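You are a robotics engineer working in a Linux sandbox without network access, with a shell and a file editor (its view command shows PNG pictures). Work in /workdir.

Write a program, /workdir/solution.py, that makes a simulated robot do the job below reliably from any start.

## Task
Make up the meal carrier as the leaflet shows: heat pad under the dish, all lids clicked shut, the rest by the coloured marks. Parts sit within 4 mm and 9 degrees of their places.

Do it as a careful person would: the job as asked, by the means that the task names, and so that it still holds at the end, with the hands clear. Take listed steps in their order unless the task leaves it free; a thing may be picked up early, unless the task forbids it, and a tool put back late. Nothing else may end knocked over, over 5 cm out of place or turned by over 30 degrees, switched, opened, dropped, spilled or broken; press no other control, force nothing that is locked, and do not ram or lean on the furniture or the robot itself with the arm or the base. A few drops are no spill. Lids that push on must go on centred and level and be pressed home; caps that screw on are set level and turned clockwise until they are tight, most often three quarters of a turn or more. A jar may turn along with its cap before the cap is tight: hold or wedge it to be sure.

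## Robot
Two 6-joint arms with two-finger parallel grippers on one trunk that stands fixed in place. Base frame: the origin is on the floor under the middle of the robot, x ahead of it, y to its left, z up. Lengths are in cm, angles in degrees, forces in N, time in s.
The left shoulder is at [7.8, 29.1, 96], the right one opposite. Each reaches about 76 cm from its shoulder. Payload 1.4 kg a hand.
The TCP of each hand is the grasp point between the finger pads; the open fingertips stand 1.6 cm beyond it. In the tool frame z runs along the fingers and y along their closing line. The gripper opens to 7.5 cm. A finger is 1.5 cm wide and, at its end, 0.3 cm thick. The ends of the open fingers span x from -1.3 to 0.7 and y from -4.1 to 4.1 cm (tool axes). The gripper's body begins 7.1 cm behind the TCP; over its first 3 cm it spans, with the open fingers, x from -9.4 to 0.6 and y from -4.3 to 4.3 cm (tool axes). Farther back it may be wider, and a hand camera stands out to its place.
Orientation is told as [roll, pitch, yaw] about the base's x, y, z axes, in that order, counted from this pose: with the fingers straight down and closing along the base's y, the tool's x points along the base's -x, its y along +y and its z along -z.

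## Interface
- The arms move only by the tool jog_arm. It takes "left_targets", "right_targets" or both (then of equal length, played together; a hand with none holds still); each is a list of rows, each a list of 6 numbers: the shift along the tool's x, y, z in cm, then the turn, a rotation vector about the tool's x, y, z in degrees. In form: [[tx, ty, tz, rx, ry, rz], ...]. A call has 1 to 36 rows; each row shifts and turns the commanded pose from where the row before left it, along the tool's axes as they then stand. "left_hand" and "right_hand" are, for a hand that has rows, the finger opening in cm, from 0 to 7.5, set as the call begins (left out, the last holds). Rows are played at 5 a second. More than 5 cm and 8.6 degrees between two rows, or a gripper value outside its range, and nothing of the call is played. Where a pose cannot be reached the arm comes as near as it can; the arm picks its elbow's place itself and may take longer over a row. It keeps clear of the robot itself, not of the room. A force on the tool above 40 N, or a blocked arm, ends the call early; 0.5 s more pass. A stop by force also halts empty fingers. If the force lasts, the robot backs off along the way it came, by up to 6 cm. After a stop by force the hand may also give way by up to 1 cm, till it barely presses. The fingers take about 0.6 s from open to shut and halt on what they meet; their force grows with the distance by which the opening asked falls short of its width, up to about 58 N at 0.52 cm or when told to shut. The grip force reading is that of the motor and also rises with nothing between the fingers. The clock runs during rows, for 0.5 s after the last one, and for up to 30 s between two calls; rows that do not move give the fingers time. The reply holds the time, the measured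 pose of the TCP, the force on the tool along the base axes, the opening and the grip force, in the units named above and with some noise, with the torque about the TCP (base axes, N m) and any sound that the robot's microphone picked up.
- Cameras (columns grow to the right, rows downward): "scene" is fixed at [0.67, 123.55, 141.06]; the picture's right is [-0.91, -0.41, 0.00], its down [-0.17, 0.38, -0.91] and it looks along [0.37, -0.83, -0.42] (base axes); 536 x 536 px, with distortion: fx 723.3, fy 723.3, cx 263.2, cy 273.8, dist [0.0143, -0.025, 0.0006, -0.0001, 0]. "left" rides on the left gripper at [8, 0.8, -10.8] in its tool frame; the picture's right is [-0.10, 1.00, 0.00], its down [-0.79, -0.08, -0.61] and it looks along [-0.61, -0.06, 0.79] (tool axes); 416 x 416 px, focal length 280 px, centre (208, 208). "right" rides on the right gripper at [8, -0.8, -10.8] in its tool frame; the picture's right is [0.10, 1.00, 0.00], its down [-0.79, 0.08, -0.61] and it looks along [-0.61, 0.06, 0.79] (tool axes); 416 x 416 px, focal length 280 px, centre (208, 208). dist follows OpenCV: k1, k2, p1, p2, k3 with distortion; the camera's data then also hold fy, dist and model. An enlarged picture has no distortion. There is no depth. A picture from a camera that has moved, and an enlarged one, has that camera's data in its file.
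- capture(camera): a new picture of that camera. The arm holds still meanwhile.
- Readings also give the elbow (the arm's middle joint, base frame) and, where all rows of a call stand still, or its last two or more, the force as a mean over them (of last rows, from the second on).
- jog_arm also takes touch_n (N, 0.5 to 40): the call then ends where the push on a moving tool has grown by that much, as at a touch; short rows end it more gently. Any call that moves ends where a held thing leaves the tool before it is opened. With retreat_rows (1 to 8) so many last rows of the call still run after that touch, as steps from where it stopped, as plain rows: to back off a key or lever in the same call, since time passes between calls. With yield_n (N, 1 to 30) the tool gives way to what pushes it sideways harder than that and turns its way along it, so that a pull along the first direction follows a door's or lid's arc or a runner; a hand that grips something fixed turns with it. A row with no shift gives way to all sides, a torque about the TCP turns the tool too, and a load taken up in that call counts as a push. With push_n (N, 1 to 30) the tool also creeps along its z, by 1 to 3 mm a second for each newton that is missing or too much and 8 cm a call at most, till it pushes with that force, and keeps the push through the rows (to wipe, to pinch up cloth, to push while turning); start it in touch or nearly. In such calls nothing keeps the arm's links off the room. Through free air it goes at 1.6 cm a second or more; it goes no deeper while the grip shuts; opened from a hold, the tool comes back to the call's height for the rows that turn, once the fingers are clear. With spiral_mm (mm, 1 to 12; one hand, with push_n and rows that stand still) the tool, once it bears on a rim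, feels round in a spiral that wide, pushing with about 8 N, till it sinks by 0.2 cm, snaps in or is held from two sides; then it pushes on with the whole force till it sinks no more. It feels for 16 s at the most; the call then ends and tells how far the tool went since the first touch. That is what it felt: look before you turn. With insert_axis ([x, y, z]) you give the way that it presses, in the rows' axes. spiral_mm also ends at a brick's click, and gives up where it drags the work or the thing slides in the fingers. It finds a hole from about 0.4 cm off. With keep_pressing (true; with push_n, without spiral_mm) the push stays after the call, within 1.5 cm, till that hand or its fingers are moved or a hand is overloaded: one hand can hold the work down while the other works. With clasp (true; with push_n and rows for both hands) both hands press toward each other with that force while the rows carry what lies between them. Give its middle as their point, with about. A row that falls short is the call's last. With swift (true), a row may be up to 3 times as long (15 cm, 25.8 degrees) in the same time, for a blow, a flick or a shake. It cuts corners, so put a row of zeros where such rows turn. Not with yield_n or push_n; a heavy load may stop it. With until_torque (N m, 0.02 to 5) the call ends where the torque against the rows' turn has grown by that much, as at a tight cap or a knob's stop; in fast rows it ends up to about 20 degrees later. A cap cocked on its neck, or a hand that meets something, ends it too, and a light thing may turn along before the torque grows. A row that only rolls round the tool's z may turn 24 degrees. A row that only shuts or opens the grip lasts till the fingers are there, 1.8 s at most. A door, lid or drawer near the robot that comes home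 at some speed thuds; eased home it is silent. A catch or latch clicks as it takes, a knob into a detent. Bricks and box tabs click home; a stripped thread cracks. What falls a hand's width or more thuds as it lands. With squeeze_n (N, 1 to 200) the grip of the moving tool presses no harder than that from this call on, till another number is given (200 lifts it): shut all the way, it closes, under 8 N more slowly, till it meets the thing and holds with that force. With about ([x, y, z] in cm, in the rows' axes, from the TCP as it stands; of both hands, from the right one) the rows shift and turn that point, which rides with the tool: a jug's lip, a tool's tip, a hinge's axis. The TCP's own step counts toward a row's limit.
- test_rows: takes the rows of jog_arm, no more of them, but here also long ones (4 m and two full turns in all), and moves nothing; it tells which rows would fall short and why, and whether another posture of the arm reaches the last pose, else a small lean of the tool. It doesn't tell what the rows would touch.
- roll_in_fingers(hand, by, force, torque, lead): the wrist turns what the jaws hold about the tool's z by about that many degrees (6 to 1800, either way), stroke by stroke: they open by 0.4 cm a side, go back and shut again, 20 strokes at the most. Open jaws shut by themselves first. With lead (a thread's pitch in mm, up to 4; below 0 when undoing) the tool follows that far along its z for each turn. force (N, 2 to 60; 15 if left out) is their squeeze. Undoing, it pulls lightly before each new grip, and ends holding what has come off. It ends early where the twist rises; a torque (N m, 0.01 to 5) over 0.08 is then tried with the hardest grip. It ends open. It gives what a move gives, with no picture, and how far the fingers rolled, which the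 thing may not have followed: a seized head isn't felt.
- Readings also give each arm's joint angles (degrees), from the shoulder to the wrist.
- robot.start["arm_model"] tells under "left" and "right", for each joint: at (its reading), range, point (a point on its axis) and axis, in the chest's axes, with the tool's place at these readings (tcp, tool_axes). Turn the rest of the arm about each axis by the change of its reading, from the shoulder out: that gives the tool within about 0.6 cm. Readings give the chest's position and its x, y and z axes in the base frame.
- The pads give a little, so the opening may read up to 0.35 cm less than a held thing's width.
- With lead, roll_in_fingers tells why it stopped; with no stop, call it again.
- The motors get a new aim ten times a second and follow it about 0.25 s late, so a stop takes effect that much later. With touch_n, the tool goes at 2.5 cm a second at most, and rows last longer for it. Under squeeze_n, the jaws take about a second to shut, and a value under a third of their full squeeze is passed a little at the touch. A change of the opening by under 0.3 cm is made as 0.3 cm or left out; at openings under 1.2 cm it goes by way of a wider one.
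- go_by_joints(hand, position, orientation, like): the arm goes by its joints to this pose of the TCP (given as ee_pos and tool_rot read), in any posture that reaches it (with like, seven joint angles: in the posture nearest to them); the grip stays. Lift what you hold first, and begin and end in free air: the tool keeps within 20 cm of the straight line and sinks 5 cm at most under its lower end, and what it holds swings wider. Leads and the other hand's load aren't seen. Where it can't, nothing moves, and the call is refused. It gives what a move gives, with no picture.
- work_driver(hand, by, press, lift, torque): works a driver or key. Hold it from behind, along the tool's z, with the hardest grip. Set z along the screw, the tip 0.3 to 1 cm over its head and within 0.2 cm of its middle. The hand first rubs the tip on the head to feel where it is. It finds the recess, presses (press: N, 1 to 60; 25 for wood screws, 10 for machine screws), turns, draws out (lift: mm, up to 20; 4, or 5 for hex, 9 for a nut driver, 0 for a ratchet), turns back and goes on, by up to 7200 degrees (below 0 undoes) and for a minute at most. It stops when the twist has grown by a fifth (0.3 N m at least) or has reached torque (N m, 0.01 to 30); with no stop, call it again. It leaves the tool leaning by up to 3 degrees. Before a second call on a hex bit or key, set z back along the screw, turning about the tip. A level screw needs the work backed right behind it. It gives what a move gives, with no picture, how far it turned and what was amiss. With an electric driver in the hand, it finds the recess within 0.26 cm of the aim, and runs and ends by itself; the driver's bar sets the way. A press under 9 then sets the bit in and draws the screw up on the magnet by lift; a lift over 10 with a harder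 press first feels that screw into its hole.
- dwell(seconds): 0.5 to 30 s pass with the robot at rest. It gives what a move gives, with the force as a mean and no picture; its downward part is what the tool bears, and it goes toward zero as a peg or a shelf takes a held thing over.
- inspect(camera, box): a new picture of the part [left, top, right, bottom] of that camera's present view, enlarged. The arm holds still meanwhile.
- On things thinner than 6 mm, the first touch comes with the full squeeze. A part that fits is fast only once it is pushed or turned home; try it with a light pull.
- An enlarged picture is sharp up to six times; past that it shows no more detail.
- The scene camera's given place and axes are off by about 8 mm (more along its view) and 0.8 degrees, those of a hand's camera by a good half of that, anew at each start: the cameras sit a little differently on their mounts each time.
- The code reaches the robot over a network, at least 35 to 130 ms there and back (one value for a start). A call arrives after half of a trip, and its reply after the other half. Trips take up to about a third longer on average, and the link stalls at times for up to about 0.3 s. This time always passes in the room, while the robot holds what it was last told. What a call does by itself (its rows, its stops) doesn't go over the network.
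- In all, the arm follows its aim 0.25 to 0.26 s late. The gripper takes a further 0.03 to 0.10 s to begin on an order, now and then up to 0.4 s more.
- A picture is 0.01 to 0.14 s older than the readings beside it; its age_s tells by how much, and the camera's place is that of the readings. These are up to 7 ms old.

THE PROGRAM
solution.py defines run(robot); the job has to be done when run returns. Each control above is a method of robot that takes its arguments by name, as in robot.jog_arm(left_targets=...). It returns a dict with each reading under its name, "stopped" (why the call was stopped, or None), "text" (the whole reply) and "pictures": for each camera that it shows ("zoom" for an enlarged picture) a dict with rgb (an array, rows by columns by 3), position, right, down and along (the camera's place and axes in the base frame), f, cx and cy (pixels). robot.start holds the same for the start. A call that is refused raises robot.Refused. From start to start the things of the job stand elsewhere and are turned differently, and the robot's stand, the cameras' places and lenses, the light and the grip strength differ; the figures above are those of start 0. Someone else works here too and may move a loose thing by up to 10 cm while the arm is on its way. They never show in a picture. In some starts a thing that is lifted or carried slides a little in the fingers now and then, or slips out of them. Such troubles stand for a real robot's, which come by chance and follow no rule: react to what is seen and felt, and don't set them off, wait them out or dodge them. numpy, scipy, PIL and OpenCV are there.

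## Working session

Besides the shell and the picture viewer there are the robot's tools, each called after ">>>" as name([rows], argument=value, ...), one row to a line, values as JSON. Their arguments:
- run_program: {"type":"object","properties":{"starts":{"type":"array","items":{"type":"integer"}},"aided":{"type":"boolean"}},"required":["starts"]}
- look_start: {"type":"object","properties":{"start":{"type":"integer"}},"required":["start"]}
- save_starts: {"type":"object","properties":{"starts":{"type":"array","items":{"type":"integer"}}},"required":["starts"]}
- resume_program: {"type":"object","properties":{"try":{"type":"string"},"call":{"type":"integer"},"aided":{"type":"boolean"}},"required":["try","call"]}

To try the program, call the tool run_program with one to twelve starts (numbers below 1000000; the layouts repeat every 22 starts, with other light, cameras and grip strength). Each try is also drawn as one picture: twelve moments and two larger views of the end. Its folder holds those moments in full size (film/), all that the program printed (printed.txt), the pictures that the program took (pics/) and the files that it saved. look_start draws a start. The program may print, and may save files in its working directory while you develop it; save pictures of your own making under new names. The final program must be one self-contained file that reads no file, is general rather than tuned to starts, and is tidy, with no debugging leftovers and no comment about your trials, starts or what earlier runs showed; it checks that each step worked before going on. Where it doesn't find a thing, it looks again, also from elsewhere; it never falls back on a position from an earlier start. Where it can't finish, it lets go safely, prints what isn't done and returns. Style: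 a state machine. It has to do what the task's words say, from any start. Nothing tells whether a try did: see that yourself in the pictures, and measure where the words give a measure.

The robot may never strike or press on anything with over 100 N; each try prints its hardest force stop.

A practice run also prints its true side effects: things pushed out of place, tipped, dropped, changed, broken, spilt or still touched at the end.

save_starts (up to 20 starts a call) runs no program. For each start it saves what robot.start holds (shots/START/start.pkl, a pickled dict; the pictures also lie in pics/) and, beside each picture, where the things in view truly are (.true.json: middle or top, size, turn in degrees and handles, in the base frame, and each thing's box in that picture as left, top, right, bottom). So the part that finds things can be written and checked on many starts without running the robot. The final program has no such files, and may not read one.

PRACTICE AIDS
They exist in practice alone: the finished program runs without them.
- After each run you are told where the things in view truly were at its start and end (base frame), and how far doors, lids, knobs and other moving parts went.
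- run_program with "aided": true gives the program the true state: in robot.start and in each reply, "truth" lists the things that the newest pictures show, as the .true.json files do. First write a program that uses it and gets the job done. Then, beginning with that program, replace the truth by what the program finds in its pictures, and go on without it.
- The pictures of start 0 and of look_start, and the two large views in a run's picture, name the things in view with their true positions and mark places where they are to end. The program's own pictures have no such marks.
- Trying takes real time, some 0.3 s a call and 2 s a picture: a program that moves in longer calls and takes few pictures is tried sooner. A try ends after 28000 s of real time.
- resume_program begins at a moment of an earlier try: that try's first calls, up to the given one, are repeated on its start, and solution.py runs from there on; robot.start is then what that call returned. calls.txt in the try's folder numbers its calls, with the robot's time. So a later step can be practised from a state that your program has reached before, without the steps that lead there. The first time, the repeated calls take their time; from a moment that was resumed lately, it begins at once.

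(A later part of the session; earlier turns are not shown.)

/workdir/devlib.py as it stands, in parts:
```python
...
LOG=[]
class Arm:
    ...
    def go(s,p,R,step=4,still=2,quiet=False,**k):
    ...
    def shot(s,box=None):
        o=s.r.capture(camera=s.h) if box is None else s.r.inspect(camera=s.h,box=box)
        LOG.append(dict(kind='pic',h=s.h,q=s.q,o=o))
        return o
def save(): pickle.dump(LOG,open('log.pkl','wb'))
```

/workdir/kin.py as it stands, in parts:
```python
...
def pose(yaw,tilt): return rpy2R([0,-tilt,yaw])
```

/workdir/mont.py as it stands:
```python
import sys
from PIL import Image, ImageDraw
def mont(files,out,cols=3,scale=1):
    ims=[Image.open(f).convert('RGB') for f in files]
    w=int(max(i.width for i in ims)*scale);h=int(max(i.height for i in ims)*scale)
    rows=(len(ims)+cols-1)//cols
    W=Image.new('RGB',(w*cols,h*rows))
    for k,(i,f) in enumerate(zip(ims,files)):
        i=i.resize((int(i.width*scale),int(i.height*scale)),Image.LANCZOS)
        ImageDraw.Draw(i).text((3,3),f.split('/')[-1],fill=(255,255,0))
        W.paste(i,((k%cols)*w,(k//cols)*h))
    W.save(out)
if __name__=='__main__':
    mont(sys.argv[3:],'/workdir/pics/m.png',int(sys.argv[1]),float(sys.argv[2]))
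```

```bash
cd /workdir; cut -c1-260 runs/003_start0/printed.txt | head -80; python3 mont.py 4 1.2 $(ls runs/003_start0/pics/*left.png | tail -n +2)
```

```text
left t 1.6 go [34. 10. 98.] err [-0.55  0.53  0.07] qc [31.24 26.2  72.6  82.91 88.96 31.23] dq [-0.24 -1.3   1.9  -0.11 -0.06 -0.73] ik0.00 F [-8.8, 5.2, -4.1] None []
left t 3.0 go [42.  5. 94.] err [-0.75  0.49  0.72] qc [32.58 54.95 32.85 88.   90.   22.58] dq [-0.58 -7.05 11.35 -1.5  -1.    1.82] ik2.31 F [-13.1, 9.4, -5.6] None ['left hand out of reach, approached as far as the arm can: row 3 (row 3: joint 4 at its end 
left t 4.4 go [46.  5. 92.] err [-1.77  0.35  0.88] qc [31.31 66.46 14.15 88.   90.98 11.27] dq [  0.19 -12.56  22.85  -3.1   -0.98   1.73] ik3.32 F [-8.3, 4.6, -1.7] None []
left t 6.2 go [44. 18. 93.] err [-1.32  0.59 -0.57] qc [ 18.77  39.92  62.05  78.03  90.   -11.23] dq [-0.27 -1.62  4.35 -0.73  0.2   1.43] ik0.00 F [11.4, -5.1, 3.0] None []
left t 8.0 go [48. 14. 88.] err [-1.82  0.94  0.82] qc [19.61 48.87 57.25 69.18 91.67 19.54] dq [-0.81 -5.17  7.25 -1.38 -1.07 -0.14] ik0.00 F [-10.8, 4.6, -2.2] None []
left t 9.8 go [52. 10. 88.] err [-1.18  0.7   0.04] qc [23.62 45.9  63.05 51.09 91.23  3.4 ] dq [-0.52 -2.5   4.15 -0.49 -0.43  1.7 ] ik0.00 F [8.6, -3.3, 1.0] None []
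left t 11.2 go [58. 14. 88.] err [-1.3   0.85  0.19] qc [17.3  46.58 64.31 39.14 91.15  1.99] dq [-0.6  -2.98  4.49 -0.44 -0.25  1.31] ik0.00 F [5.1, -1.0, 0.5] None []
left t 13.0 go [50.  2. 88.] err [-0.82  0.39  0.93] qc [32.48 61.75 33.22 70.06 90.64  2.4 ] dq [ 0.02 -7.15 11.58 -5.86 -0.04  0.7 ] ik0.00 F [-12.6, 8.4, -3.8] None []
left t 15.4 go [44. 12. 86.] err [-1.23  0.36 -0.76] qc [ 29.96  43.16  72.56  64.29  90.   -50.04] dq [ 0.24 -0.56  2.94 -0.69  0.    1.84] ik0.00 F [9.9, -6.2, -0.2] None []
left t 20.0 go [44. 12. 86.] err [-1.41  0.4  -0.62] qc [19.45 38.17 81.04 60.79 90.   79.45] dq [ 0.15 -0.77  2.86  0.01  0.1  -0.05] ik0.00 F [9.5, -4.2, -0.2] None []
left t 22.6 go [44. 12. 92.] err [-0.74  0.82  0.81] qc [23.01 45.67 54.48 79.85 90.   23.01] dq [-0.81 -5.07  6.62 -2.95  0.    1.49] ik0.00 F [-13.0, 4.9, -3.3] None []
left t 24.9 go [44. 36. 93.] err [-2.1   0.7  -0.85] qc [-8.05 36.21 68.15 75.64 90.   -8.05] dq [-1.25 -2.41  6.25 -1.54  0.8   0.75] ik0.00 F [-4.3, -0.3, -3.1] None []
left t 26.3 go [48. 42. 90.] err [-1.54  0.75  0.34] qc [-14.49  51.84  48.    80.16  90.   -14.49] dq [-1.31 -5.44  8.9  -4.26  0.7   0.59] ik0.00 F [-12.0, -3.4, -3.6] None []
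left t 27.9 go [55. 38. 88.] err [-1.93  1.22 -1.18] qc [-9.56 44.59 65.31 50.36 86.74 -9.  ] dq [-1.44 -1.29  4.59 -0.76  0.86 -0.9 ] ik0.00 F [12.4, 3.0, 0.2] None []
left t 29.7 go [44. 46. 88.] err [-1.04  0.29 -0.81] qc [-20.67  43.8   66.83  69.37  90.   -20.67] dq [-1.43 -1.7   4.77 -3.07 -1.2   0.47] ik0.00 F [9.9, 2.7, -0.1] None []
left t 32.3 go [50. 42. 90.] err [-1.8   1.14 -0.32] qc [-11.74  46.06  57.63  74.75  85.25 -71.68] dq [-1.56 -3.66  7.17 -3.25  1.05  0.88] ik0.00 F [-8.6, -1.3, -3.4] None []
left t 34.9 go [40. 36. 93.] err [-1.31  0.46 -0.35] qc [-8.87 26.49 83.18 70.34 90.   -8.87] dq [-1.53 -1.29  3.02 -0.24 -1.2  -1.03] ik0.00 F [8.5, 2.2, 1.4] None []
right t 37.1 go [ 42. -27.  95.] err [-0.12 -0.1   0.28] qc [ 4.24 30.22 73.04 76.74 90.    4.24] dq [-0.34 -1.22  1.06 -0.74 -0.6  -0.84] ik0.00 F [-10.8, -1.8, -3.7] None []
right t 38.5 go [ 48. -25.  92.] err [-0.86 -0.12  0.53] qc [ 6.35 41.09 61.7  72.24 90.55  6.32] dq [-0.35 -1.19  0.9   1.36 -1.05 -0.52] ik0.00 F [-11.6, -2.4, -2.5] None []
right t 40.1 go [ 56. -22.  90.] err [-0.12 -0.11  1.59] qc [ 9.66 41.28 67.44 46.59 94.07  8.77] dq [-0.36 -1.28 -1.24  2.01 -0.97 -0.67] ik0.00 F [-2.1, -1.1, 2.4] None []
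right t 41.7 go [ 54. -30.  92.] err [ 0.06 -0.23 -0.87] qc [-0.34 39.4  65.05 55.86 86.48 -9.73] dq [ 0.04  0.4   1.35 -1.56  1.12  0.93] ik0.00 F [-2.8, -0.1, -2.4] None []
right t 43.5 go [ 44. -20.  88.] err [ 0.79  0.3  -0.16] qc [13.27 39.31 74.48 66.21 90.   13.27] dq [-0.17  0.49 -0.68 -1.41 -1.   -0.77] ik0.00 F [5.9, 1.1, 0.2] None []
right t 45.3 go [44. -8. 92.] err [0.05 0.23 0.76] qc [29.15 54.38 38.75 86.87 90.    9.15] dq [-0.15 -1.88  1.45 -1.37 -0.9   0.65] ik0.00 F [-14.5, -8.0, -4.6] None []
right t 46.9 go [52. -6. 88.] err [-0.63  0.33 -0.36] qc [27.63 51.24 53.52 55.26 90.9   2.47] dq [ 0.27  0.66 -0.62  1.34 -0.9   0.73] ik0.00 F [8.8, 5.7, 2.1] None []
right t 48.1 go [46.  2. 90.] err [ 1.59 -0.72  1.15] qc [38.42 64.97 23.07 80.84 91.46  8.29] dq [-1.82 -1.67 -0.07 -3.14 -0.86 -2.09] ik0.80 F [-3.9, -2.8, 1.8] None ["right hand out of reach, approached as far as the arm can: row 3 (row 3: the arm can't tak
right t 49.9 go [46.  2. 90.] err [ 1.11 -1.06  0.64] qc [38.42 65.   23.   80.85 91.46  8.29] dq [-1.82  1.3  -5.    1.05 -0.76 -1.59] ik0.80 F [-5.4, -3.2, 0.8] None []
right t 51.7 go [46.  2. 90.] err [ 1.13 -1.08  0.64] qc [38.42 67.39 18.   82.42 91.46  8.29] dq [-1.82 -0.79 -0.6  -0.22 -0.76 -1.59] ik1.68 F [-1.1, 0.1, 2.1] None []
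right t 53.6 go [46.  2. 90.] err [ 1.   -1.18  0.41] qc [38.42 67.68 17.4  82.64 91.46  8.29] dq [-1.82 -1.08  0.4  -0.34 -0.76 -1.59] ik1.82 F [0.5, 1.1, 1.9] None []
right t 54.8 go [46.   2.1 90. ] err [ 1.   -1.29  0.4 ] qc [38.51 67.51 17.8  82.39 91.47  8.38] dq [-1.91 -0.91  0.1  -0.09 -0.77 -1.68] ik1.70 F [2.0, 0.1, 2.2] None []
right t 56.0 go [46.   2.2 90. ] err [ 0.97 -1.36  0.38] qc [38.59 67.49 17.9  82.26 91.49  8.46] dq [-1.99 -0.99  0.3  -0.16 -0.79 -1.66] ik1.66 F [-2.9, -1.8, 0.9] None []
right t 57.4 go [46.   2.3 90. ] err [ 0.86 -1.52  0.22] qc [38.67 67.37 18.2  82.08 91.5   8.54] dq [-2.07 -0.77  0.1   0.22 -0.8  -1.64] ik1.57 F [1.1, 1.4, 0.2] None []
right t 58.5 go [46.   2.4 90. ] err [ 0.83 -1.58  0.2 ] qc [38.76 67.35 18.3  81.97 91.52  8.63] dq [-2.06 -0.75  0.1   0.33 -0.82 -1.63] ik1.54 F [-1.8, -0.9, 0.6] None []
right t 59.7 go [46.   2.5 90. ] err [ 0.83 -1.68  0.2 ] qc [38.84 67.33 18.4  81.87 91.53  8.71] dq [-2.14 -0.73  0.    0.43 -0.83 -1.71] ik1.50 F [-0.8, -1.5, 0.4] None []
right t 60.8 go [46.   2.6 90. ] err [ 0.81 -1.75  0.18] qc [38.93 67.35 18.4  81.81 91.54  8.79] dq [-2.23 -0.75  0.    0.39 -0.84 -1.69] ik1.50 F [-1.4, -1.9, 0.5] None []
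right t 62.2 go [46.   2.7 90. ] err [ 0.78 -1.76  0.22] qc [39.01 67.37 18.4  81.75 91.56  8.88] dq [-2.21 -0.97  0.3   0.25 -0.86 -1.68] ik1.49 F [-5.5, -3.8, 0.2] None []
right t 63.5 go [46.   2.8 90. ] err [ 0.85 -1.77  0.35] qc [39.1  67.25 18.7  81.62 91.57  8.96] dq [-2.3  -0.75 -0.5   0.48 -0.87 -1.76] ik1.44 F [-2.6, -3.1, 0.6] None []
right t 64.6 go [46.   2.7 90. ] err [ 0.85 -1.67  0.35] qc [39.01 67.47 18.2  81.81 91.56  8.88] dq [-2.21 -0.97 -0.1   0.29 -0.86 -1.68] ik1.53 F [-3.4, -2.9, 0.8] None []
right t 65.8 go [46.   2.6 90. ] err [ 0.88 -1.6   0.35] qc [38.93 67.49 18.1  81.9  91.54  8.79] dq [-2.13 -0.89 -0.2   0.3  -0.84 -1.59] ik1.55 F [-1.4, -0.9, 0.8] None []
right t 67.0 go [46.   2.5 90. ] err [ 0.93 -1.54  0.36] qc [38.84 67.56 17.9  82.03 91.53  8.71] dq [-2.14 -0.86 -0.1   0.27 -0.83 -1.51] ik1.60 F [0.2, 0.4, 0.8] None []
right t 68.1 go [46.   2.4 90. ] err [ 0.49 -1.85 -0.44] qc [38.76 67.58 17.8  82.13 91.52  8.63] dq [-2.06 -0.98  2.    0.17 -0.82 -1.43] ik1.64 F [3.0, 2.9, 0.8] None []
right t 69.3 go [46.   2.3 90. ] err [ 0.28 -1.92 -1.35] qc [38.67 66.61 19.8  81.58 91.5   8.54] dq [-2.07 -0.31  2.8  -0.58 -0.8  -1.34] ik1.26 F [6.7, 5.0, 0.3] None []
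right t 70.4 go [46.   2.2 90. ] err [ 0.25 -1.89 -1.63] qc [38.59 65.24 22.6  80.88 91.49  8.46] dq [-1.99  0.86  0.9  -0.38 -0.79 -1.36] ik0.89 F [8.5, 7.9, 0.2] None []
right t 71.6 go [46.   2.1 90. ] err [ 0.21 -1.9  -1.95] qc [38.51 64.78 23.5  80.71 91.47  8.38] dq [-2.01  1.22  1.2  -0.71 -0.77 -1.28] ik0.83 F [9.5, 7.5, 0.4] None []
right t 72.8 go [46.  2. 90.] err [ 0.18 -1.81 -2.07] qc [38.42 64.17 24.7  80.51 91.46  8.29] dq [-1.92  1.73  0.3  -0.71 -0.76 -1.19] ik0.84 F [10.7, 9.0, 1.0] None []
right t 73.9 go [46.   1.9 90. ] err [ 0.14 -1.76 -2.25] qc [38.33 64.   25.   80.48 91.44  8.21] dq [-1.83  1.6   1.1  -1.18 -0.74 -1.11] ik0.81 F [11.4, 9.3, 0.4] None []
right t 75.1 go [46.   1.8 90. ] err [ 0.08 -1.75 -2.22] qc [38.25 63.44 26.1  80.34 91.43  8.12] dq [-1.75  1.36  1.5  -1.74 -0.73 -1.02] ik0.90 F [9.4, 8.7, -0.5] None []
right t 76.3 go [46.   1.7 90. ] err [ 0.09 -1.68 -2.22] qc [38.16 62.67 27.6  79.68 91.41  8.04] dq [-1.66  2.03  0.2  -1.28 -0.71 -0.94] ik0.89 F [12.7, 10.3, 1.6] None []
right t 77.4 go [46.   1.6 90. ] err [ 0.06 -1.76 -2.15] qc [38.08 62.55 27.8  79.58 91.4   7.95] dq [-1.78  1.15  1.8  -1.98 -0.7  -0.85] ik0.83 F [10.8, 8.8, 0.8] None []
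right t 78.6 go [46.   1.5 90. ] err [ 0.1  -1.67 -2.2 ] qc [37.99 75.09  2.   88.   91.38  7.87] dq [ -1.69 -11.49  27.9  -10.7   -0.68  -0.77] ik0.67 F [12.8, 10.2, 1.5] None []
right t 79.8 go [46.   1.4 90. ] err [ 0.1  -1.73 -2.14] qc [37.9  75.06  2.   88.   91.37  7.78] dq [ -1.8  -12.06  28.9  -11.    -0.67  -0.78] ik0.61 F [11.7, 10.5, 1.7] None []
right t 80.9 go [46.   1.3 90. ] err [ 0.14 -1.65 -2.13] qc [37.82 75.04  2.   88.   91.35  7.7 ] dq [ -1.72 -12.04  28.9  -11.1   -0.65  -0.7 ] ik0.55 F [12.7, 10.2, 1.5] None []
right t 82.1 go [46.   1.2 90. ] err [ 0.12 -1.76 -2.18] qc [37.73 75.02  2.   88.   91.34  7.61] dq [ -1.83 -12.72  30.4  -11.8   -0.64  -0.71] ik0.47 F [13.5, 11.8, 1.6] None []
right t 83.5 go [46.   1.2 90.2] err [ 0.13 -1.76 -2.36] qc [37.73 74.62  2.4  88.   91.34  7.61] dq [ -1.83 -12.32  29.9  -11.8   -0.64  -0.71] ik0.58 F [9.3, 8.2, 0.5] None []
right t 84.6 go [46.   1.2 90.4] err [ 0.13 -1.76 -2.47] qc [37.73 74.45  2.3  88.   91.34  7.61] dq [ -1.83 -12.15  29.9  -11.7   -0.54  -0.71] ik0.70 F [5.1, 4.9, -2.2] None []
right t 85.8 go [46.   1.2 90.6] err [ 0.28 -1.68 -2.52] qc [37.73 74.29  2.2  88.   91.34  7.61] dq [ -1.83 -11.89  29.4  -11.5   -0.54  -0.71] ik0.82 F [-1.2, -0.2, -4.4] None []
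right t 86.9 go [46.   1.2 90.8] err [ 0.35 -1.63 -2.57] qc [37.73 74.17  2.   88.   91.34  7.61] dq [ -1.83 -11.77  29.3  -11.5   -0.54  -0.71] ik0.94 F [-1.2, 0.3, -3.6] None []
right t 88.1 go [46.   1.2 91. ] err [ 0.49 -1.55 -2.29] qc [37.73 73.96  2.   88.   91.34  7.61] dq [ -1.83 -11.46  28.   -10.9   -0.54  -0.71] ik1.05 F [-1.9, -0.5, -4.7] None []
right t 89.3 go [46.   1.2 91.2] err [ 0.54 -1.52 -2.13] qc [37.73 73.74  2.   88.   91.34  7.61] dq [ -1.83 -11.14  26.9  -10.2   -0.54  -0.71] ik1.16 F [-4.1, -2.0, -3.4] None []
right t 90.4 go [46.   1.2 91.4] err [ 0.76 -1.41 -1.31] qc [37.73 73.53  2.   88.   91.34  7.61] dq [ -1.93 -10.73  24.1   -8.7   -0.54  -0.81] ik1.27 F [-1.1, 0.8, -2.3] None []
right t 91.6 go [46.   1.2 91.6] err [ 0.68 -1.44 -1.28] qc [37.73 61.66 26.1  80.6  91.34  7.61] dq [-1.93  1.34 -0.9  -0.5  -0.54 -0.81] ik0.87 F [-5.1, -2.0, -3.3] None []
right t 92.8 go [46.   1.2 91.4] err [ 0.69 -1.45 -1.08] qc [37.73 62.3  25.2  80.75 91.34  7.61] dq [-1.93  0.6   0.2  -0.75 -0.54 -0.81] ik0.89 F [-1.0, 1.2, -1.8] None []
right t 93.9 go [46.   1.2 91.2] err [ 0.65 -1.48 -0.92] qc [37.73 62.41 25.4  80.7  91.34  7.61] dq [-1.93  0.29  0.5  -0.9  -0.54 -0.81] ik0.80 F [7.1, 5.9, 1.4] None []
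right t 95.1 go [46.   1.2 91. ] err [ 0.23 -1.83 -1.42] qc [37.73 62.37 25.9  80.59 91.34  7.61] dq [-1.93  0.03  2.1  -1.09 -0.54 -0.81] ik0.70 F [9.5, 8.1, 1.4] None []
right t 96.2 go [46.   1.2 90.8] err [ 0.25 -1.81 -1.61] qc [37.73 61.53 28.   80.24 91.34  7.61] dq [-1.93  0.77  1.1  -1.44 -0.54 -0.81] ik0.84 F [10.9, 7.8, 1.3] None []
right t 97.4 go [46.   1.2 90.6] err [ 0.17 -1.88 -1.96] qc [37.73 74.38  2.   88.   91.34  7.61] dq [ -1.93 -12.18  28.7  -10.3   -0.54  -0.81] ik0.82 F [11.3, 10.0, 1.7] None []
right t 98.6 go [46.   1.2 90.4] err [ 0.21 -1.85 -1.75] qc [37.73 74.59  2.   88.   91.34  7.61] dq [ -1.93 -12.39  28.7  -10.4   -0.54  -0.81] ik0.70 F [11.4, 8.8, 2.5] None []
right t 99.7 go [46.   1.2 90.2] err [ 0.19 -1.89 -1.98] qc [37.73 74.81  2.   88.   91.34  7.61] dq [ -1.93 -12.81  30.   -11.3   -0.54  -0.81] ik0.59 F [12.0, 10.5, 1.5] None []
right t 100.9 go [46.   1.2 90. ] err [ 0.2  -1.87 -2.12] qc [37.73 75.02  2.   88.   91.34  7.61] dq [ -1.93 -13.12  30.9  -12.1   -0.54  -0.81] ik0.47 F [13.6, 10.5, 0.8] None []
right t 102.1 go [46.   1.2 89.8] err [ 0.23 -1.87 -2.12] qc [37.73 74.81  2.9  88.   91.34  7.61] dq [ -1.93 -12.91  30.6  -12.6   -0.54  -0.81] ik0.40 F [14.0, 11.2, 1.9] None []
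right t 103.2 go [46.   1.2 89.6] err [ 0.15 -1.91 -2.16] qc [37.73 74.74  3.5  88.   91.34  7.61] dq [ -1.93 -13.04  30.9  -13.1   -0.54  -0.81] ik0.37 F [11.0, 9.7, 0.6] None []
right t 104.4 go [46.   1.2 89.4] err [ 0.23 -1.89 -2.01] qc [37.73 74.44  4.57 88.   91.34  7.61] dq [ -2.03 -12.74  30.03 -13.5   -0.54  -0.81] ik0.39 F [14.2, 11.8, 1.6] None []
right t 105.5 go [46.   1.2 89.2] err [ 0.31 -1.83 -1.88] qc [37.73 76.56  2.   88.   91.34  7.61] dq [ -2.03 -14.96  32.8  -13.9   -0.54  -0.81] ik0.36 F [12.9, 10.9, 1.1] None []
right t 106.7 go [46.   1.2 89. ] err [ 0.37 -1.83 -1.86] qc [37.73 69.97 14.47 85.64 91.34  7.61] dq [ -2.03  -8.37  20.83 -12.04  -0.54  -0.81] ik1.77 F [13.5, 10.8, 1.9] None []
right t 107.9 go [46.   1.2 88.8] err [ 0.23 -1.9  -2.16] qc [37.73 69.03 16.93 84.12 91.34  7.61] dq [ -2.03  -7.63  19.77 -11.32  -0.54  -0.81] ik0.56 F [14.0, 10.3, 1.3] None []
right t 109.0 go [46.   1.2 88.6] err [ 0.33 -1.84 -2.07] qc [37.73 70.01 15.37 84.71 91.34  7.61] dq [ -2.03  -8.61  21.63 -12.41  -0.54  -0.81] ik0.29 F [14.1, 10.3, 1.7] None []
right t 110.2 go [46.   1.2 88.4] err [ 0.3  -1.87 -2.13] qc [37.73 71.46 12.82 85.81 91.34  7.61] dq [ -2.03 -10.06  24.88 -14.11  -0.54  -0.81] ik0.51 F [12.8, 10.3, 1.6] None []
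right t 111.4 go [46.2  1.2 88.4] err [ 0.13 -1.89 -2.12] qc [37.6  69.55 16.84 83.69 91.32  7.48] dq [ -1.9   -8.15  20.76 -11.89  -0.52  -0.78] ik0.57 F [3.5, 2.8, -1.5] None []
right t 112.5 go [46.4  1.2 88.4] err [ 0.04 -1.82 -2.02] qc [37.46 74.12  7.6  88.   91.29  7.35] dq [ -1.76 -12.62  29.6  -16.2   -0.49  -0.65] ik0.50 F [-2.8, -1.8, -3.5] None []
right t 113.7 go [46.6  1.2 88.4] err [ 0.64 -1.43 -1.01] qc [37.33 74.37  7.2  88.   91.27  7.22] dq [ -1.83 -12.67  27.4  -16.    -0.47  -0.72] ik0.60 F [-6.8, -4.0, -3.6] None []
right t 114.8 go [46.8  1.2 88.4] err [ 0.91 -1.27 -0.1 ] qc [37.2  75.69  4.6  88.   91.25  7.09] dq [ -1.8  -13.79  27.5  -15.1   -0.45  -0.79] ik0.54 F [-10.4, -7.1, -2.7] None []
```

View /workdir/pics/m.png

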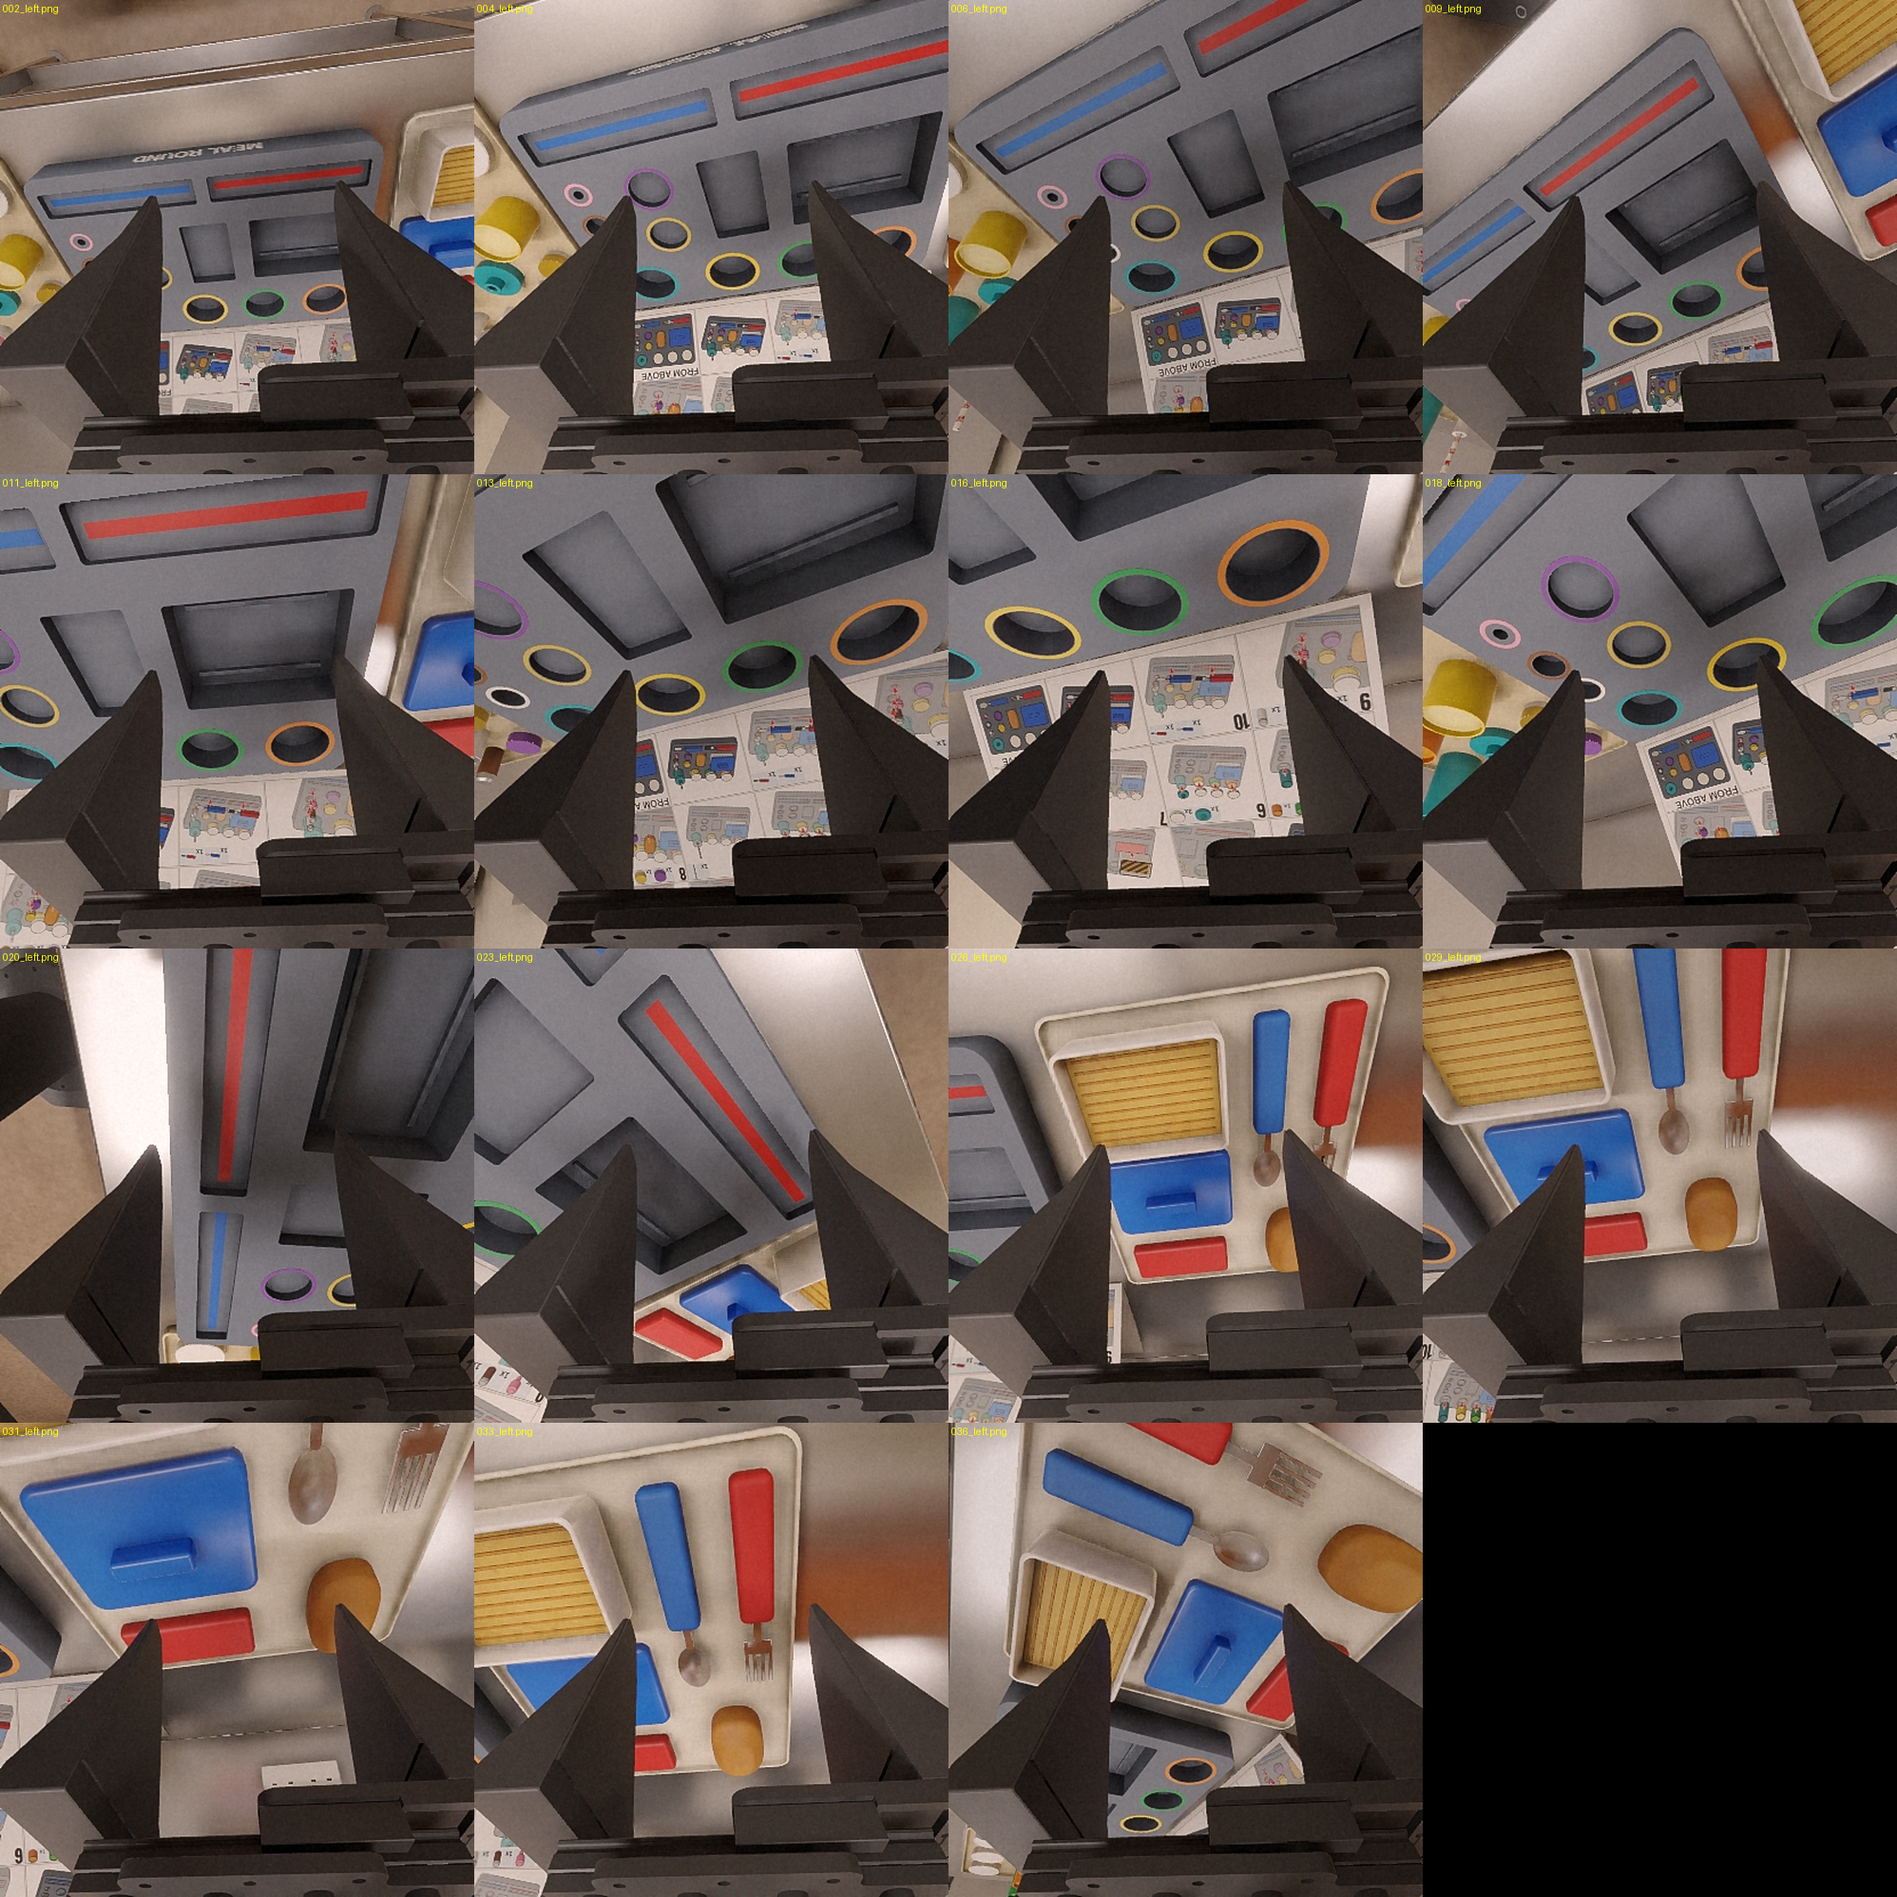

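```bash
cd /workdir; python3 mont.py 4 1.2 $(ls runs/003_start0/pics/*right.png | tail -n +2)
```

```text
(no output)
```

View /workdir/pics/m.png

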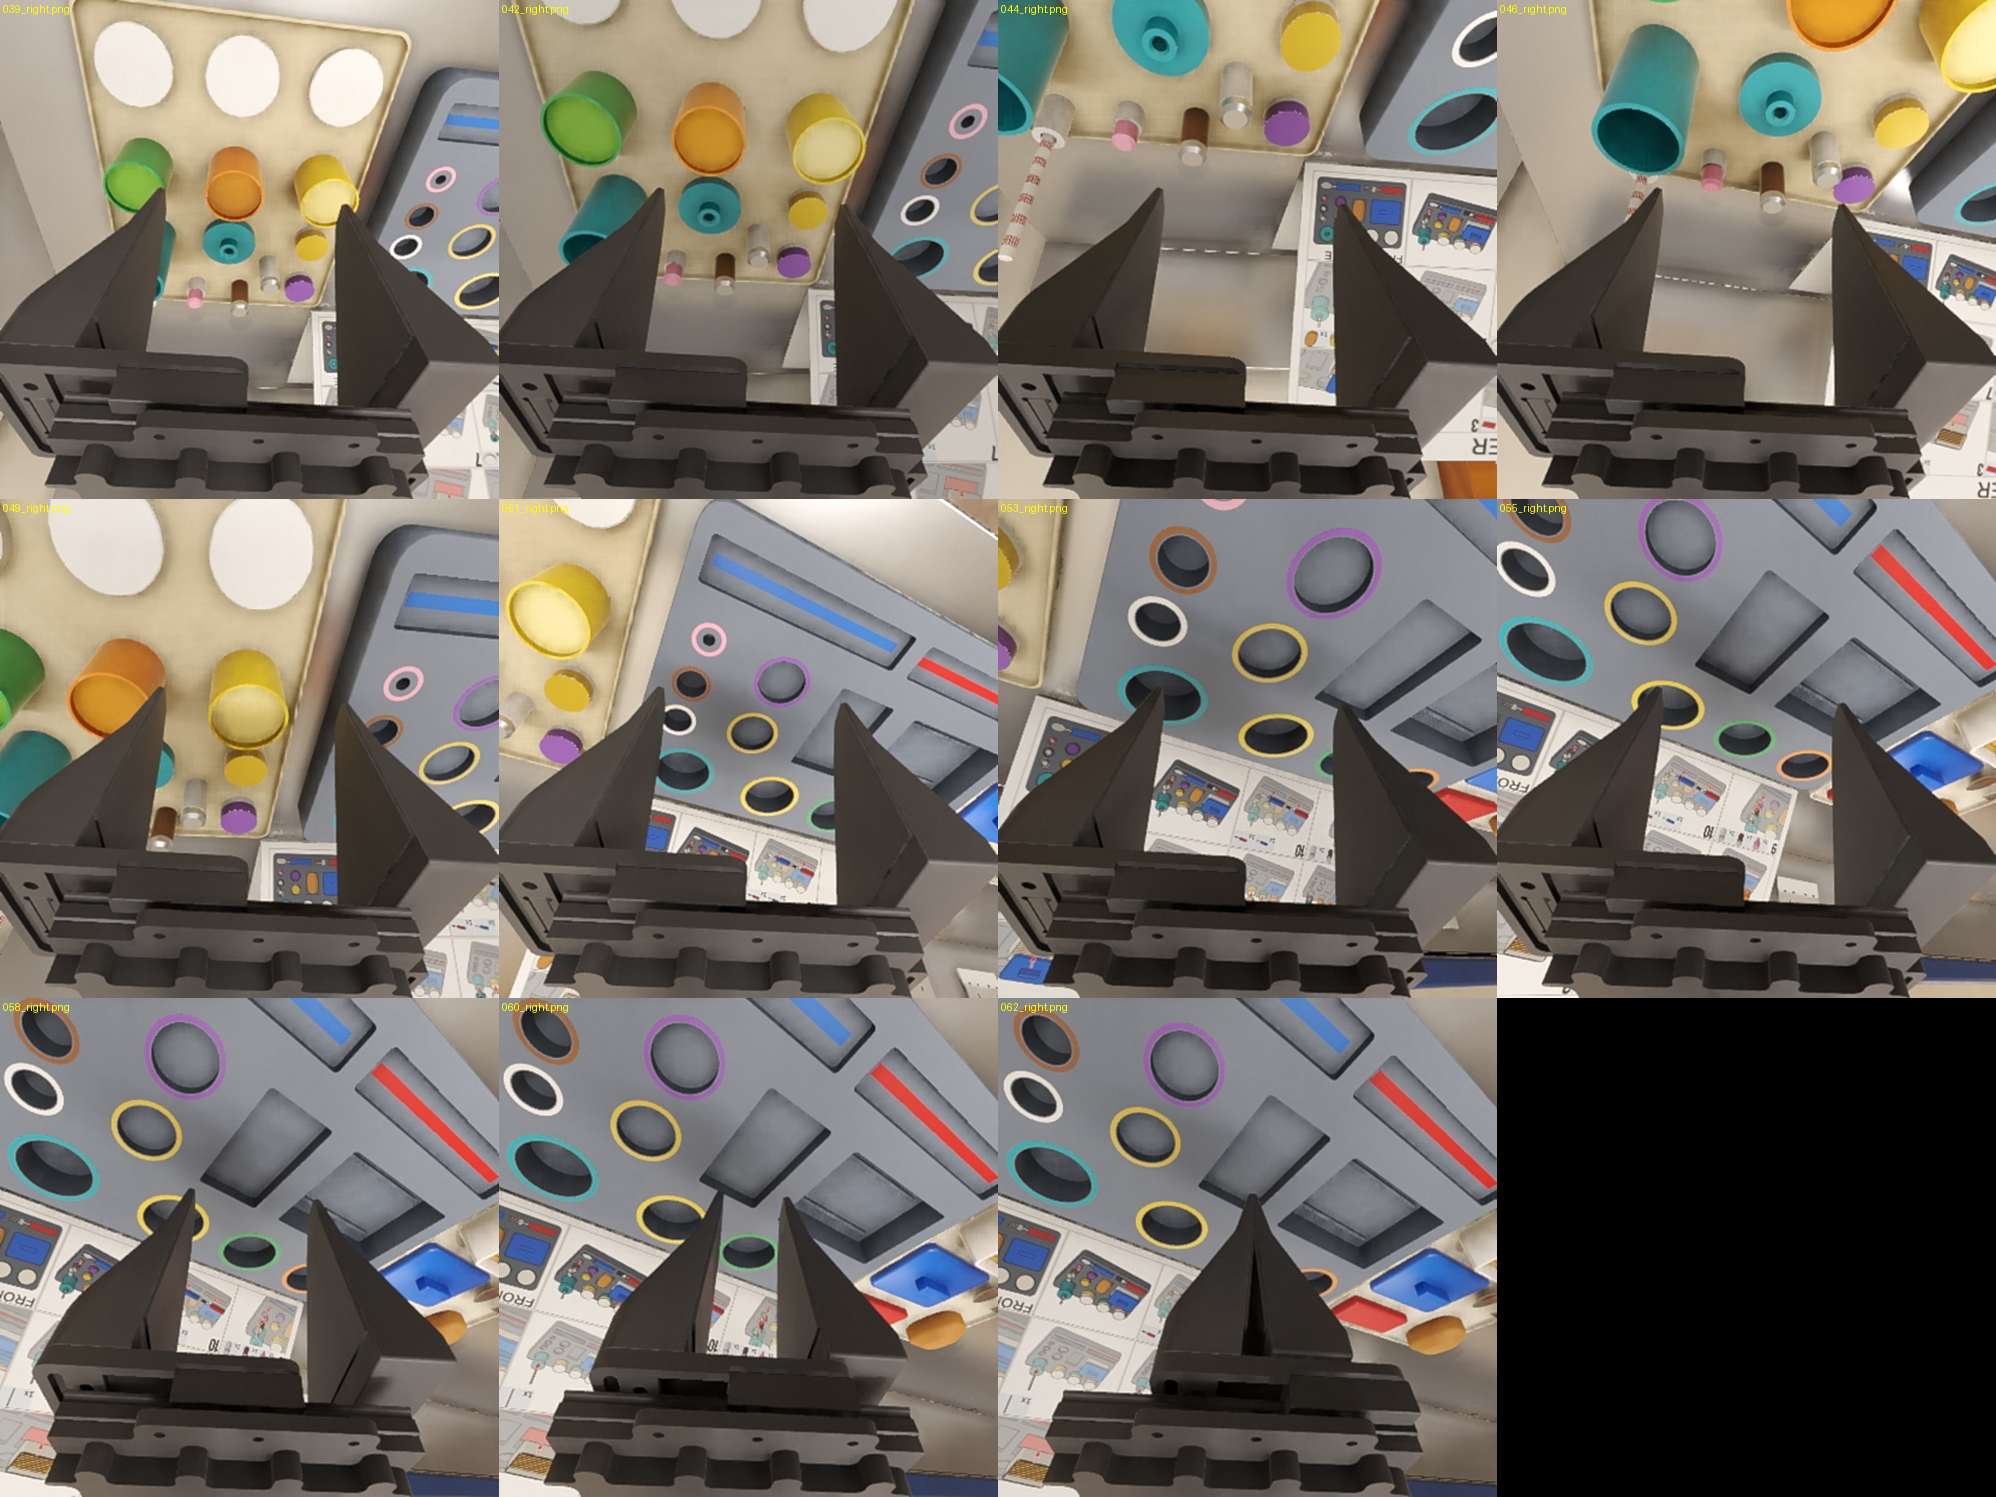

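```bash
cd /workdir; cat > solution.py <<'E'
exec(open('/workdir/devlib.py').read())
def proj(pic,P):
    d=np.array(P)-pic['position'];z=d@pic['along']
    return pic['cx']+pic['f']*(d@pic['right'])/z,pic['cy']+pic['f']*(d@pic['down'])/z,z
def zoomat(robot,cam,pic,P,size):
    u,v,z=proj(pic,P);r=size/2*pic['f']/z;W=pic['rgb'].shape[0]
    u=np.clip(u,r,W-r);v=np.clip(v,r,W-r)
    o=robot.inspect(camera=cam,box=[int(u-r),int(v-r),int(u+r),int(v+r)])
    LOG.append(dict(kind='pic',h=cam,o=o))
def run(robot):
    L=Arm(robot,'left');Rr=Arm(robot,'right')
    sc=robot.start['pictures']['scene']
    for P,s in [([60,-30,82],22),([47,-28,79],22),([58,36,78],18),([44,34,79],16),([48,46,78],20),([62,46,79],14),([50,12,79],22)]:
        zoomat(robot,'scene',sc,P,s)
    zoomat(robot,'scene',sc,[29,16,108],30)
    L.go([50,10,90],pose(-15,20),left_hand=7.5); p=L.shot()['pictures']['left']
    L.go([50,10,96],pose(-10,45)); p=L.shot()['pictures']['left']
    for b in ([110,20,310,220],[110,140,310,340],[0,0,200,200],[216,0,416,200]): L.shot(b)
    L.go([47,15,89],pose(0,0)); p=L.shot()['pictures']['left']
    zoomat(robot,'left',p,[52,15,77],14)
    L.go([50,12,88],pose(-80,0)); p=L.shot()['pictures']['left']
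    L.go([46,22,88],pose(-80,0)); p=L.shot()['pictures']['left']
    L.go([46,22,92],pose(0,0))
    L.go([54,35,88],pose(0,15)); p=L.shot()['pictures']['left']
    L.go([59,38,85],pose(0,25)); p=L.shot()['pictures']['left']
    zoomat(robot,'left',p,[64.5,34.6,77],14)
    zoomat(robot,'left',p,[62.3,46.9,78],12)
    for w in (0,):
        L.go([50,38,92],pose(90,10),left_hand=w); zoomat(robot,'scene',sc,L.mp+[0,0,5],24)
        L.go([50,38,92],pose(0,10),left_hand=w); zoomat(robot,'scene',sc,L.mp+[0,0,5],24)
        L.shot([158,130,258,230])
    L.go([30,38,96],pose(0,0),left_hand=7.5)
    Rr.go([50,-25,92],pose(0,12))
    Rr.go([58,-25,88],pose(0,25));p=Rr.shot()['pictures']['right']
    for P,s in [([57.2,-27.5,77],9),([64.6,-31.3,78.3],6),([64.6,-26,78.6],6),([60.4,-23,78.6],6),([63.3,-18.8,77.3],6),([64.5,-36.8,79],8)]:
        zoomat(robot,'right',p,P,s)
    Rr.go([40,-25,92],pose(0,5))
    Rr.go([38,-26,82],pose(0,20));p=Rr.shot()['pictures']['right']
    for P,s in [([40.6,-27.5,77],9),([48.9,-27.6,79],9)]:
        zoomat(robot,'right',p,P,s)
    save()
E
```

```text
(no output)
```

>>> run_program(starts=[3])

```text
start 3: the program ran to its end; ended at 38 s after 50 calls; force stops 0; side effects: none; picture: runs/004_start3/film.png
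truly, at the start (base frame, cm): meal carrier middle [51.8, 5.4, 77.8], turned -91.0 degrees; heat pad middle [63.8, 33.1, 77.2], turned -91.0 degrees; dinner dish middle [43.1, 33.5, 78.7], turned -91.0 degrees; finger roll middle [62.3, 45.5, 78.4], turned -91.0 degrees; easy grip fork middle [46.8, 48.2, 77.4], turned -1.0 degrees; easy grip spoon middle [46.7, 43.0, 77.4], turned -1.0 degrees; soup pot middle [48.9, -27.6, 78.9], turned -91.0 degrees; pea pot middle [48.8, -35.9, 78.9], turned -91.0 degrees; custard pot middle [49.0, -19.3, 78.9], turned -91.0 degrees; feeding cup middle [57.1, -36.0, 80.4], turned -91.0 degrees; drinking straw middle [64.5, -36.8, 83.1], turned -91.0 degrees; butter portion middle [56.5, -18.7, 77.3], turned -91.0 degrees; jam portion middle [63.3, -18.8, 77.3], turned -91.0 degrees; little salt pot middle [60.4, -23.0, 78.6], turned -91.0 degrees; little pepper pot middle [64.6, -26.0, 78.6], turned -91.0 degrees; diet peg middle [64.6, -31.3, 78.3], turned -91.0 degrees
truly, at the end (base frame, cm): meal carrier middle [51.8, 5.4, 77.8], turned -91.0 degrees; heat pad middle [63.8, 33.1, 77.2], turned -91.0 degrees; dinner dish middle [43.1, 33.5, 78.7], turned -91.0 degrees; finger roll middle [62.3, 45.5, 78.4], turned -91.0 degrees; easy grip fork middle [46.8, 48.2, 77.4], turned -1.0 degrees; easy grip spoon middle [46.7, 43.0, 77.4], turned -1.0 degrees; soup pot middle [48.9, -27.6, 78.9], turned -91.0 degrees; pea pot middle [48.8, -35.9, 78.9], turned -91.0 degrees; custard pot middle [49.0, -19.3, 78.9], turned -91.0 degrees; feeding cup middle [57.1, -36.0, 80.4], turned -91.0 degrees; butter portion middle [56.5, -18.7, 77.3], turned -91.0 degrees; jam portion middle [63.3, -18.8, 77.3], turned -91.0 degrees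; little salt pot middle [60.4, -23.0, 78.6], turned -91.0 degrees; little pepper pot middle [64.6, -26.0, 78.6], turned -91.0 degrees; diet peg middle [64.6, -31.3, 78.3], turned -91.0 degrees; dish lid middle [54.4, 33.4, 77.8], turned -91.0 degrees
18] dq [ 0.44 -1.32  1.28  0.66 -0.92  0.72] ik0.00 F [-6.8, 1.8, -0.2] None []
left t 4.9 go [50. 10. 96.] err [ 0.01  0.1  -1.05] qc [ 27.54  18.    96.91  21.45 102.3   12.6 ] dq [-0.44  1.6  -0.71  0.95 -1.1  -0.7 ] ik0.00 F [8.2, -3.8, 1.5] None []
left t 7.5 go [47. 15. 89.] err [0.05 0.07 0.36] qc [18.29 51.26 51.33 77.41 90.   18.29] dq [ 0.31 -1.36  1.37 -1.11  0.9  -0.89] ik0.00 F [-13.2, 4.3, -2.5] None []
left t 11.0 go [50. 12. 88.] err [0.37 0.39 0.99] qc [ 26.52  60.52  36.31  83.17  90.   -53.48] dq [-0.42 -1.22  0.09 -0.27  0.7   0.78] ik0.00 F [-1.0, 0.8, 0.3] None []
left t 12.7 go [46. 22. 88.] err [-0.25  0.16 -0.73] qc [ 16.84  36.96  78.37  64.67  90.   -63.16] dq [ 0.06  1.64 -0.77  0.93  0.6   0.76] ik0.00 F [9.9, -3.1, 0.9] None []
left t 16.0 go [46. 22. 92.] err [-0.09  0.05  0.11] qc [10.22 42.68 59.66 77.66 90.   10.22] dq [ 0.28 -1.18  1.64 -1.26  0.5  -0.82] ik0.00 F [-12.3, 1.1, -3.0] None []
left t 17.8 go [54. 35. 88.] err [-0.51  0.15  0.76] qc [-5.95 46.47 61.45 57.17 88.46 -5.75] dq [ 0.05 -1.47  0.85  0.73  0.94  0.95] ik0.00 F [-6.7, -0.6, 0.6] None []
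left t 19.3 go [59. 38. 85.] err [-0.68 -0.04  0.42] qc [-9.09 51.2  61.42 42.66 86.17 -8.25] dq [ 0.19 -1.2   0.88  1.04  0.93  0.75] ik0.00 F [-6.5, -2.0, 0.2] None []
left t 22.9 go [50. 38. 92.] err [-0.21 -0.53 -1.98] qc [-12.11  41.56  60.42  75.91  99.77  77.71] dq [ 0.41  1.94  1.18 -1.01 -0.57 -0.71] ik0.00 F [2.3, -1.2, -3.8] None []
left t 26.4 go [50. 38. 92.] err [-0.83  0.35 -1.48] qc [-9.98 42.   59.91 68.25 88.27 -9.83] dq [-0.42  1.4   1.09  0.45  0.83  0.83] ik0.00 F [0.0, 0.6, -2.9] None []
left t 28.9 go [30. 38. 96.] err [ 0.75 -0.18 -0.16] qc [-15.72   5.18 103.73  71.1   90.   -15.72] dq [ 0.42  1.12 -0.93 -0.6  -0.6   0.82] ik0.00 F [7.1, 0.4, 1.8] None []
right t 31.4 go [ 50. -25.  92.] err [-0.69 -0.1   0.51] qc [ 6.36 38.33 66.08 63.66 91.32  6.22] dq [-0.26 -1.73  1.72  0.14 -0.92 -0.82] ik0.00 F [-11.4, -1.1, -2.6] None []
right t 33.0 go [ 58. -25.  88.] err [-0.78  0.19  0.55] qc [ 5.83 46.09 63.73 45.29 92.46  5.28] dq [-0.03 -1.49  1.17  1.01 -1.06 -0.08] ik0.00 F [-9.9, -0.8, 0.1] None []
right t 35.7 go [ 40. -25.  92.] err [ 0.8  -0.38 -0.69] qc [ 7.71 21.7  91.66 61.68 90.67  7.68] dq [-0.41  1.9  -1.16 -0.78  0.63 -0.88] ik0.00 F [10.0, 0.0, 0.8] None []
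right t 37.3 go [ 38. -26.  82.] err [-0.66  0.   -0.75] qc [  7.48  13.86 127.92  18.38  92.55   7.03] dq [-0.28  1.54 -0.32  1.02 -0.85 -0.33] ik0.00 F [5.9, 0.5, -2.4] None []
```

```bash
cd /workdir; F=($(ls runs/004_start3/pics/*.png | tail -n +4)); echo ${#F[@]}; python3 -c "
from mont import mont
import sys
F=sys.argv[1:]
mont(F[:9],'pics/a.png',3,1.1);mont(F[9:21],'pics/b.png',4,1.1);mont(F[21:],'pics/c.png',4,0.95)" ${F[@]}
```

```text
35
```

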